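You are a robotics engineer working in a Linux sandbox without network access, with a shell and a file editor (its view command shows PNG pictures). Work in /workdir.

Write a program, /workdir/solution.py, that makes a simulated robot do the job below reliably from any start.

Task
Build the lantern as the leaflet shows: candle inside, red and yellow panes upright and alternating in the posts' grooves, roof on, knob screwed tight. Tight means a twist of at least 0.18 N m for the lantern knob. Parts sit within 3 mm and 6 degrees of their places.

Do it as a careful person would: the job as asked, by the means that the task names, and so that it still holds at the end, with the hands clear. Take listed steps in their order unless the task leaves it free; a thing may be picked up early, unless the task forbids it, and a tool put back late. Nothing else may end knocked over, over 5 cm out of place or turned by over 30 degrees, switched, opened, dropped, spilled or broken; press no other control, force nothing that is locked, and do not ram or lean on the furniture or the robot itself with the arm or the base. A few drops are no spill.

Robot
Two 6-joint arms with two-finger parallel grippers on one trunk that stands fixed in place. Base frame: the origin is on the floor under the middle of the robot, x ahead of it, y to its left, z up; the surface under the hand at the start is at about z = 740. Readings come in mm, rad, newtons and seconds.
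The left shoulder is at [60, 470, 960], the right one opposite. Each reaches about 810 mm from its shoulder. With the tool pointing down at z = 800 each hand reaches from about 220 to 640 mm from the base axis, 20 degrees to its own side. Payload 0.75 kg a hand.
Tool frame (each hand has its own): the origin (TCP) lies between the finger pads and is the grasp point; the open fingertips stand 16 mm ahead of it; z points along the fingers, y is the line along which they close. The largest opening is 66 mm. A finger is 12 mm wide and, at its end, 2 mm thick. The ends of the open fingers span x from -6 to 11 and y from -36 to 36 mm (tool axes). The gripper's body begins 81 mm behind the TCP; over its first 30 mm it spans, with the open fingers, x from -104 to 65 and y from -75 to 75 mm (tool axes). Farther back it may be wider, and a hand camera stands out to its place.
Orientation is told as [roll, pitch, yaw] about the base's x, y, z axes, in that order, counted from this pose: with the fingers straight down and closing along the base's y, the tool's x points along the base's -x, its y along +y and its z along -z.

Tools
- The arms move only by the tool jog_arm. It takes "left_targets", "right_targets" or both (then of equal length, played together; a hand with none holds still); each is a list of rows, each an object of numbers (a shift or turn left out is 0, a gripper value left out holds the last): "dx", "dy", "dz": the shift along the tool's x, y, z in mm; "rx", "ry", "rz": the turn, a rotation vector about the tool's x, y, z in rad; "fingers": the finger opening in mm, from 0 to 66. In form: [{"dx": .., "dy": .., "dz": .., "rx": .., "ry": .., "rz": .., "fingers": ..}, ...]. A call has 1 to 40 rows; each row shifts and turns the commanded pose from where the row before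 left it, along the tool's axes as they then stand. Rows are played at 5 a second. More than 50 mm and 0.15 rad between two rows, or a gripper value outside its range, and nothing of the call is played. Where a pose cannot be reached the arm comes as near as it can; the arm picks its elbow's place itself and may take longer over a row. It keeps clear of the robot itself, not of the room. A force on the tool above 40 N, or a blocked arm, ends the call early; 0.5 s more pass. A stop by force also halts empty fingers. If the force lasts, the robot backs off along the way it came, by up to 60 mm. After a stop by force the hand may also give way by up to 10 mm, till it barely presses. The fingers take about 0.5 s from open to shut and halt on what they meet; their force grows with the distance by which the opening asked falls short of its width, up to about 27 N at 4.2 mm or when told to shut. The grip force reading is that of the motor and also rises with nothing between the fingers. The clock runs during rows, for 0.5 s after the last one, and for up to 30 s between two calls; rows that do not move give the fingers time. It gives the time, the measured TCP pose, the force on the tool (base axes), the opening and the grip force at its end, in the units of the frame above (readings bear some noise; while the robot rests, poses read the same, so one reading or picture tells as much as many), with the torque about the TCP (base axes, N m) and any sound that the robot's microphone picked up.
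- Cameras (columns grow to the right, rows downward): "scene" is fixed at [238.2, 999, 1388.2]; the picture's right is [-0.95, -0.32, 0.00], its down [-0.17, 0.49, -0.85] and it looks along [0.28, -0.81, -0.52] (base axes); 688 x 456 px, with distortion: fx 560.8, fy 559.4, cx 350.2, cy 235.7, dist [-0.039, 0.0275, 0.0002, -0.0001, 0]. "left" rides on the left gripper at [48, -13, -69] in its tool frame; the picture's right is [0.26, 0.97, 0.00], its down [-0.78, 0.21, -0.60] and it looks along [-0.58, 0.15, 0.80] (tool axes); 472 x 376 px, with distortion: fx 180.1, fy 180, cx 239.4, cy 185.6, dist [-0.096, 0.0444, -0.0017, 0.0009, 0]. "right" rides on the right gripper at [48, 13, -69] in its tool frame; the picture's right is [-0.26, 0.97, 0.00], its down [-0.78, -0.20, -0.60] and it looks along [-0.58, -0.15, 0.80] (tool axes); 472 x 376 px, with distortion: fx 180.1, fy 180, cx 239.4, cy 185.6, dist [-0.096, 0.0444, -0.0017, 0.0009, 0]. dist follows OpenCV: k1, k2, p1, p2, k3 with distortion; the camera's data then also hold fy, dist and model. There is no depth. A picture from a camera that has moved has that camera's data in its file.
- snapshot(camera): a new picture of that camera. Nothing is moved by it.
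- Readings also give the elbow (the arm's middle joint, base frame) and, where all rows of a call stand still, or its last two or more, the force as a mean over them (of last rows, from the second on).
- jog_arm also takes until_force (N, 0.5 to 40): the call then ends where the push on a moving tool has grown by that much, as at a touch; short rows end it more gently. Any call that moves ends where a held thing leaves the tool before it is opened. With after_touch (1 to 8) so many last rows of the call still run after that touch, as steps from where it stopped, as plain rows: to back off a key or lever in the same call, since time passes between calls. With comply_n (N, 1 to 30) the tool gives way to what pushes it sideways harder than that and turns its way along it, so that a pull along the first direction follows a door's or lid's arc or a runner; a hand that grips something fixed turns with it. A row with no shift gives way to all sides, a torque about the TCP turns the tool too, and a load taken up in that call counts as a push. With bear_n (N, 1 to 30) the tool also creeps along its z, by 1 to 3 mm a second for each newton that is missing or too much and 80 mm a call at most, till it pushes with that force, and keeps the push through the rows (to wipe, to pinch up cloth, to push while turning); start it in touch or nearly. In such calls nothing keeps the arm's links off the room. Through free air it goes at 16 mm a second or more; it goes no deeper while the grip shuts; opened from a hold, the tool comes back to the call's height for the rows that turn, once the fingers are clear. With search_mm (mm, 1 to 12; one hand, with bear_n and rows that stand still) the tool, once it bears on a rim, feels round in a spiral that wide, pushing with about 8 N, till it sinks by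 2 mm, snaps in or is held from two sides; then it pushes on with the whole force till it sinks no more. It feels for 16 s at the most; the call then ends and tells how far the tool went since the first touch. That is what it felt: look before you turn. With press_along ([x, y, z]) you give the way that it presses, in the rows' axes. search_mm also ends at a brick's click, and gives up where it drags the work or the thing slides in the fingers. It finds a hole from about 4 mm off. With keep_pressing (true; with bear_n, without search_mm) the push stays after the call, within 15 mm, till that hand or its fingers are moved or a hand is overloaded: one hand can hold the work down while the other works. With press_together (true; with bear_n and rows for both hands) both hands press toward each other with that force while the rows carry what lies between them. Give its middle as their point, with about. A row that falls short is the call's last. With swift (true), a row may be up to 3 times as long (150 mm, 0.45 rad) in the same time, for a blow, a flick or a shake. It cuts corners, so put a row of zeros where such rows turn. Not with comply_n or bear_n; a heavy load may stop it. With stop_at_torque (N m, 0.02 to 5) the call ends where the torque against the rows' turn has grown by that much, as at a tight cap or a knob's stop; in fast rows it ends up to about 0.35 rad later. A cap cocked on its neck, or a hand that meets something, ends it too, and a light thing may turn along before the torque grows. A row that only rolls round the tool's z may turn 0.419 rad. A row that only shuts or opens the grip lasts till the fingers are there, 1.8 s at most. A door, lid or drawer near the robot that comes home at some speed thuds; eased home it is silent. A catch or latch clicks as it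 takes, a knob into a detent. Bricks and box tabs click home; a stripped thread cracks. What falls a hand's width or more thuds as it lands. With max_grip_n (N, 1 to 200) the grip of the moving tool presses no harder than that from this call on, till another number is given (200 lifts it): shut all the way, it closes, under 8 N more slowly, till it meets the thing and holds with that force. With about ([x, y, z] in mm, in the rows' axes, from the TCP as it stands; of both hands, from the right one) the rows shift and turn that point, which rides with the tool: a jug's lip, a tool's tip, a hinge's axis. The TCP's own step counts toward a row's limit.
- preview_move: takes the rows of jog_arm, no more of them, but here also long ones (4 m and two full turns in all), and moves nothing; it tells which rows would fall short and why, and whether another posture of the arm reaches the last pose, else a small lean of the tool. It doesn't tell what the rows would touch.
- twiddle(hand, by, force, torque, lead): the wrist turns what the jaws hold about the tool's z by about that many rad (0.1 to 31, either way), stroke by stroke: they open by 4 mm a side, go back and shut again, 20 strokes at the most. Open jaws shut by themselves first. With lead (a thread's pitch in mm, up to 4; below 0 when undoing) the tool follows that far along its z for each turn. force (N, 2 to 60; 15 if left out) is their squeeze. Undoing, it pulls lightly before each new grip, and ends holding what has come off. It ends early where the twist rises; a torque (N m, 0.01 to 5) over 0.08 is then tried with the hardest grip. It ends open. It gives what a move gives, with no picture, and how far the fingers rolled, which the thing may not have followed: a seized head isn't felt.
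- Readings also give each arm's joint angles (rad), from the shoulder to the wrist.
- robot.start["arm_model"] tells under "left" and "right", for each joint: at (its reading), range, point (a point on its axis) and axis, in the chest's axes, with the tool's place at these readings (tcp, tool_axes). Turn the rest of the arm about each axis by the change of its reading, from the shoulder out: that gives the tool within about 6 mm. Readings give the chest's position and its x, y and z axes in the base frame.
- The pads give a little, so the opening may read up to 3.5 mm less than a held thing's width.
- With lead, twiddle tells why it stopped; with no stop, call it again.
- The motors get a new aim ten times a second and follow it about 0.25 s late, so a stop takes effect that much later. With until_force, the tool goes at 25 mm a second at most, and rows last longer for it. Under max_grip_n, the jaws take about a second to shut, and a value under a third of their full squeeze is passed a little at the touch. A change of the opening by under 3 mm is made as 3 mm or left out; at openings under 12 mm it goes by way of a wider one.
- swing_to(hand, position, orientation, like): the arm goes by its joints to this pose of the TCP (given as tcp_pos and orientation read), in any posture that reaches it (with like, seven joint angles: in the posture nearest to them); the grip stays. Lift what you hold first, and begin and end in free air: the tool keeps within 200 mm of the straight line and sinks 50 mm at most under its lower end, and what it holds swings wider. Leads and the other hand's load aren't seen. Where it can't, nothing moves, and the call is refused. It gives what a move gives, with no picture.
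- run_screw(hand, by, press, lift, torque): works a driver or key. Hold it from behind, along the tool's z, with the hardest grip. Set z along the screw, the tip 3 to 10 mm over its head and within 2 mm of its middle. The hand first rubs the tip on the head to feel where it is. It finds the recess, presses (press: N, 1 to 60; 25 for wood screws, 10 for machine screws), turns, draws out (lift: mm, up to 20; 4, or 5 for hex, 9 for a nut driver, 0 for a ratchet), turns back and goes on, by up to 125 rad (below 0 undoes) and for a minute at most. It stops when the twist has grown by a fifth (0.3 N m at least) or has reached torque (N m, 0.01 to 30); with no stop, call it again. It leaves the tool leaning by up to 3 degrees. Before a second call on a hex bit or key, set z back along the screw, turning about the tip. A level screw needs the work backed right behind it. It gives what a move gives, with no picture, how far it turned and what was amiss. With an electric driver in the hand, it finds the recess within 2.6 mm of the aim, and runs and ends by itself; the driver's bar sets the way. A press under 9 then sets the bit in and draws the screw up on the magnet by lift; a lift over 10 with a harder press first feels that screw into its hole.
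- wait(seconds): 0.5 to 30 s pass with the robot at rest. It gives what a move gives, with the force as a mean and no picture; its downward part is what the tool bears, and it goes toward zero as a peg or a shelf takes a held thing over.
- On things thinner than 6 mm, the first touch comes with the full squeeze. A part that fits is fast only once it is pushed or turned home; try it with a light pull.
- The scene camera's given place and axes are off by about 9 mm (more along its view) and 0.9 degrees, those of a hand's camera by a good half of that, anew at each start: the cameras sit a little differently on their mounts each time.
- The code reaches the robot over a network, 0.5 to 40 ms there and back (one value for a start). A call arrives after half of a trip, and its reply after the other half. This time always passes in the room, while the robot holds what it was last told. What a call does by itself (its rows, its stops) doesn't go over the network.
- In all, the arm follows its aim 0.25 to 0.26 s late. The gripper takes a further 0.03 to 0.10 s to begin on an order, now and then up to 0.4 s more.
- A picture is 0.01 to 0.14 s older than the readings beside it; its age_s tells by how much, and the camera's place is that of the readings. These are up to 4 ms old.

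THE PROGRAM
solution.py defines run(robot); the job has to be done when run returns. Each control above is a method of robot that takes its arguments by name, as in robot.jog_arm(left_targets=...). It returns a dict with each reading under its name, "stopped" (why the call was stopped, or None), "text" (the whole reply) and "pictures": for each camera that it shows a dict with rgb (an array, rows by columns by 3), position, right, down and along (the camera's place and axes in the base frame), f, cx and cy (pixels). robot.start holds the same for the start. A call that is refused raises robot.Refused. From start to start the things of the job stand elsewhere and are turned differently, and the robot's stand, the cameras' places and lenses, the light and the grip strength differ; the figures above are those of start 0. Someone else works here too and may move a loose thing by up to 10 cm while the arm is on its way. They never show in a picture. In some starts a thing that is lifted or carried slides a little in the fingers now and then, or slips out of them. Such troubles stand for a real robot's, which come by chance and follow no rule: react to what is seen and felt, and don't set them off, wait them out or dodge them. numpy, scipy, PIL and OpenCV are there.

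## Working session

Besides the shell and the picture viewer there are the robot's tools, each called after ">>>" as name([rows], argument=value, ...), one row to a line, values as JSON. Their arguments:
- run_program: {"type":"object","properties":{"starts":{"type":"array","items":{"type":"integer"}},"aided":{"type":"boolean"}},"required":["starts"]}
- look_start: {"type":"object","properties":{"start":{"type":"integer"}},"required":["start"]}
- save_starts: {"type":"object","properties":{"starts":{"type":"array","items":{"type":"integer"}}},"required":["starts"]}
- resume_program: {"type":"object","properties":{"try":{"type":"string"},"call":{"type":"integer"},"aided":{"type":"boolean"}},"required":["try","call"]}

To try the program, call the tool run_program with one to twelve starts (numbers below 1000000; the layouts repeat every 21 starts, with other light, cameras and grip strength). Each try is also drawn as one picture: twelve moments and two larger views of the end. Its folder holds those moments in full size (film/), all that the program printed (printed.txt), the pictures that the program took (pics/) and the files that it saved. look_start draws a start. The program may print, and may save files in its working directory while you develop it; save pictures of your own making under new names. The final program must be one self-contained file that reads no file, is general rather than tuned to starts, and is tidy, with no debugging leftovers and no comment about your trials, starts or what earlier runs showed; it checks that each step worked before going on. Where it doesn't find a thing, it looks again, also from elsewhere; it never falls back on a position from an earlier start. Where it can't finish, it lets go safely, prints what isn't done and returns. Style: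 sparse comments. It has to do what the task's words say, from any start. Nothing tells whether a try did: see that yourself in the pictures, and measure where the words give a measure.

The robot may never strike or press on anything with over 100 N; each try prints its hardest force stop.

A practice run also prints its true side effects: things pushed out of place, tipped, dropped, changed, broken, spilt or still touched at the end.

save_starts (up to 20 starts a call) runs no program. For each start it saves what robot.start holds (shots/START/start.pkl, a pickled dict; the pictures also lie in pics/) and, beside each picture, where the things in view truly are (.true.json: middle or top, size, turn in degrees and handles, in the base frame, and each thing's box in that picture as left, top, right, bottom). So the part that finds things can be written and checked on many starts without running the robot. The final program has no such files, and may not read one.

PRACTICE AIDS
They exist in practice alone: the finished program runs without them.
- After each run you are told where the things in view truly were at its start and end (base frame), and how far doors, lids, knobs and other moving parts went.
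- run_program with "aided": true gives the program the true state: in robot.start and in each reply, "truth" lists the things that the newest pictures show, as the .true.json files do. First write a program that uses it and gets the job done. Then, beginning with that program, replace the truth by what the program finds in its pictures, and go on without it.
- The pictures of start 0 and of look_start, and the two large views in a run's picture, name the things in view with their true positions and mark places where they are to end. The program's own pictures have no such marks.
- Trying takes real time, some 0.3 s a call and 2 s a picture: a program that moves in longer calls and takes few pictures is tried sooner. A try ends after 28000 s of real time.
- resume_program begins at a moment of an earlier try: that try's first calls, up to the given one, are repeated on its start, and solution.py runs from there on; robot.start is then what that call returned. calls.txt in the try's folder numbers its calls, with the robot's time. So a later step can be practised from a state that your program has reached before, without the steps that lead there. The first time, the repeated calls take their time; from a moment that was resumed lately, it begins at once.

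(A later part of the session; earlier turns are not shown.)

View /tmp/inside.png

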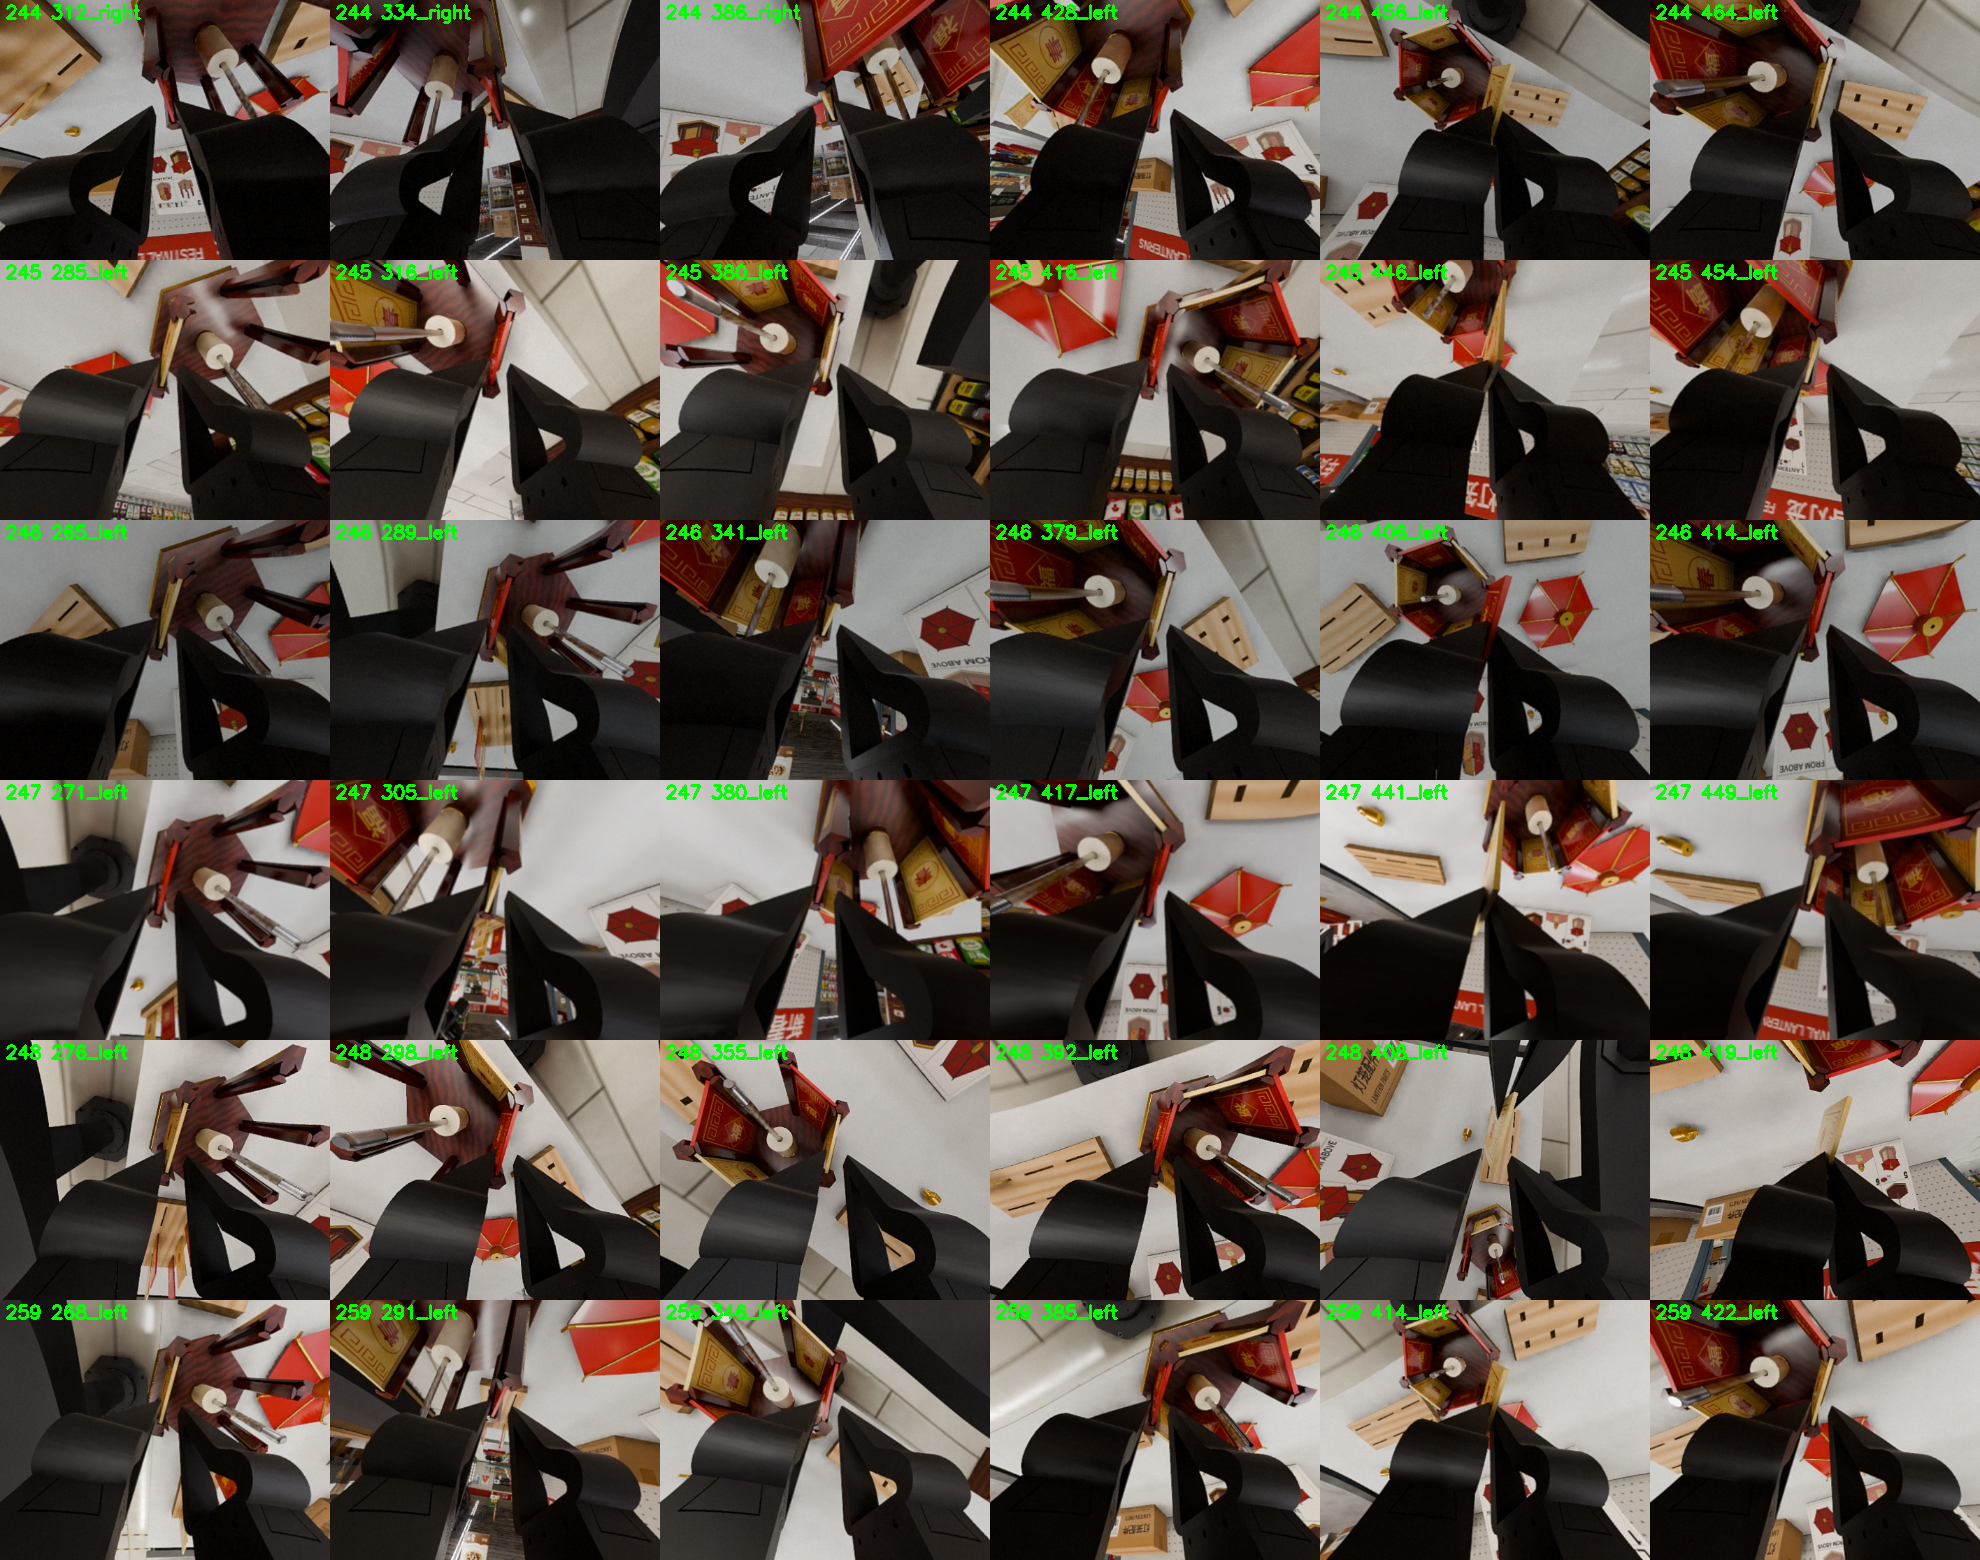

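View /tmp/rec1.png

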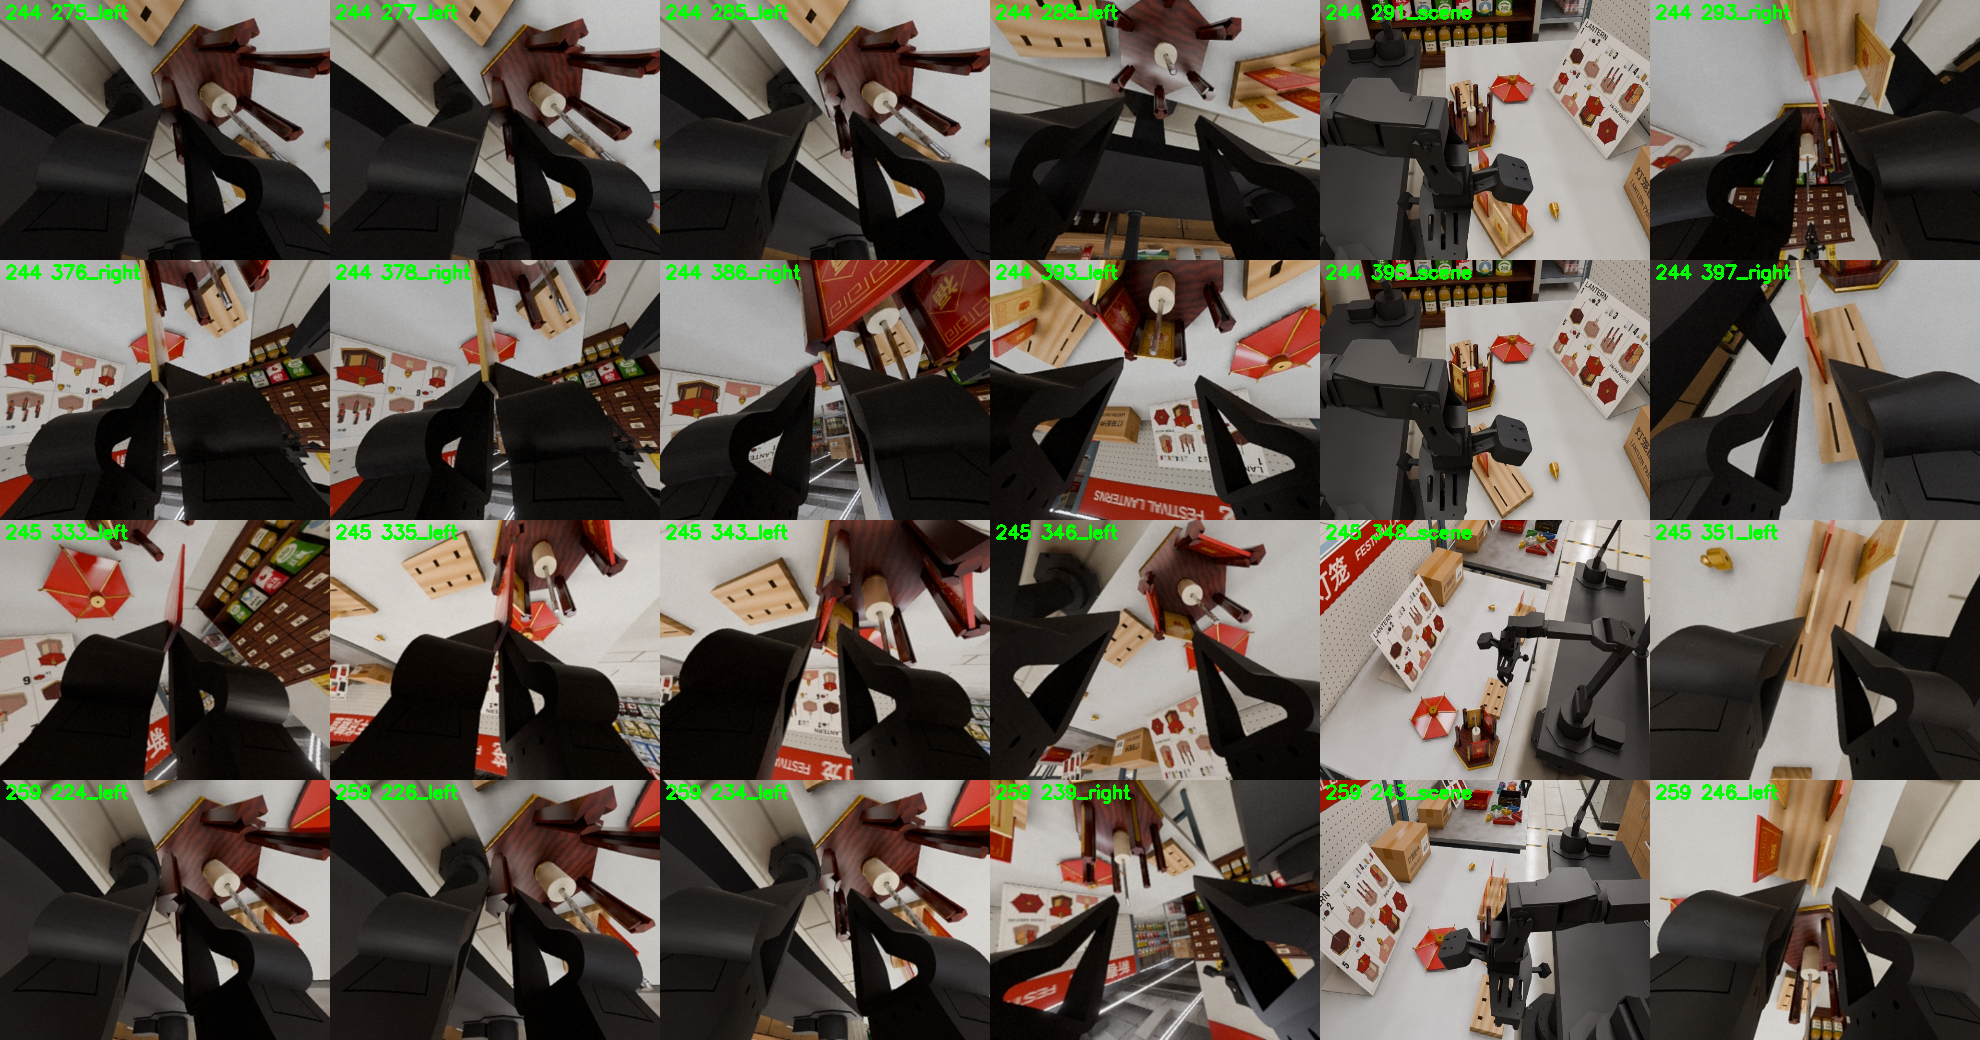

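```bash
cd /workdir; python3 - <<'E'
import glob,numpy as np,cv2
num=lambda f:int(f.split('/')[-1].split('_')[0])
def tile(s,f):
    im=cv2.resize(cv2.imread(f),(330,260)); cv2.putText(im,f'{s} {f.split("/")[-1][:-4]}',(5,18),0,.6,(0,255,0),2); return im
W=[]
for s,call in ((239,67),(239,90),(242,268),(238,45)):
    d=f'runs/076_start{s}'; A=sorted([f for f in glob.glob(d+'/pics/*.png') if num(f)],key=num)
    n=sum('snapshot' in l for l in open(d+'/calls.txt') if l.split()[0].isdigit() and int(l.split()[0])<call)
    W.append(np.hstack([tile(s,f) for f in A[n-3:n+3]]))
A=[f for f in sorted(glob.glob('runs/078_start248/pics/*.png'),key=num) if num(f)>=419][:6]
W.append(np.hstack([tile(248,f) for f in A]))
cv2.imwrite('/tmp/rec1.png',np.vstack(W))
E
cmp solution.py runs/078_start259/solution.py && echo final-in-place
```

```text
final-in-place
```

View /tmp/rec1.png

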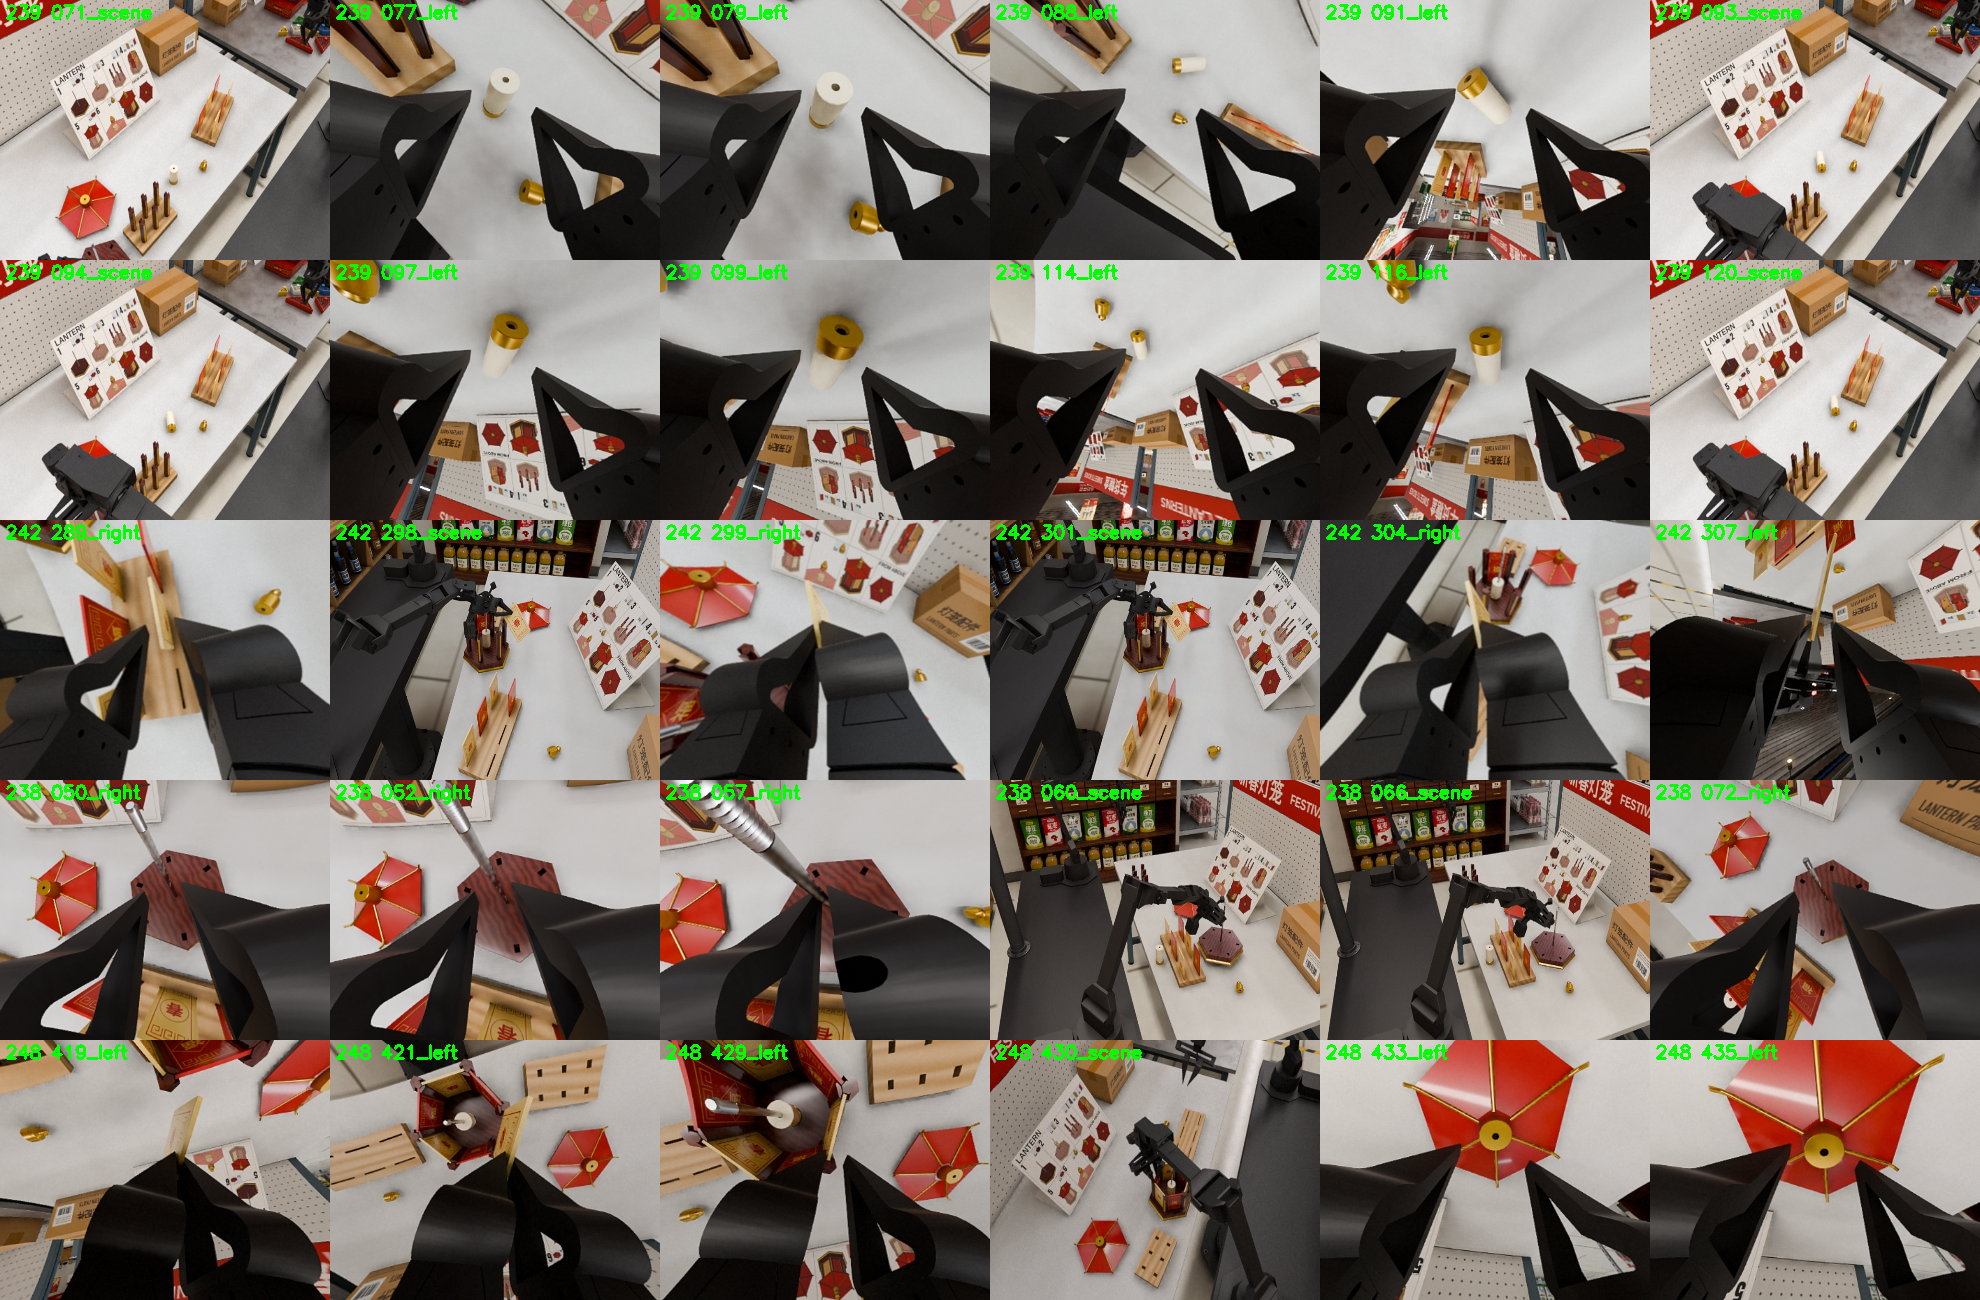

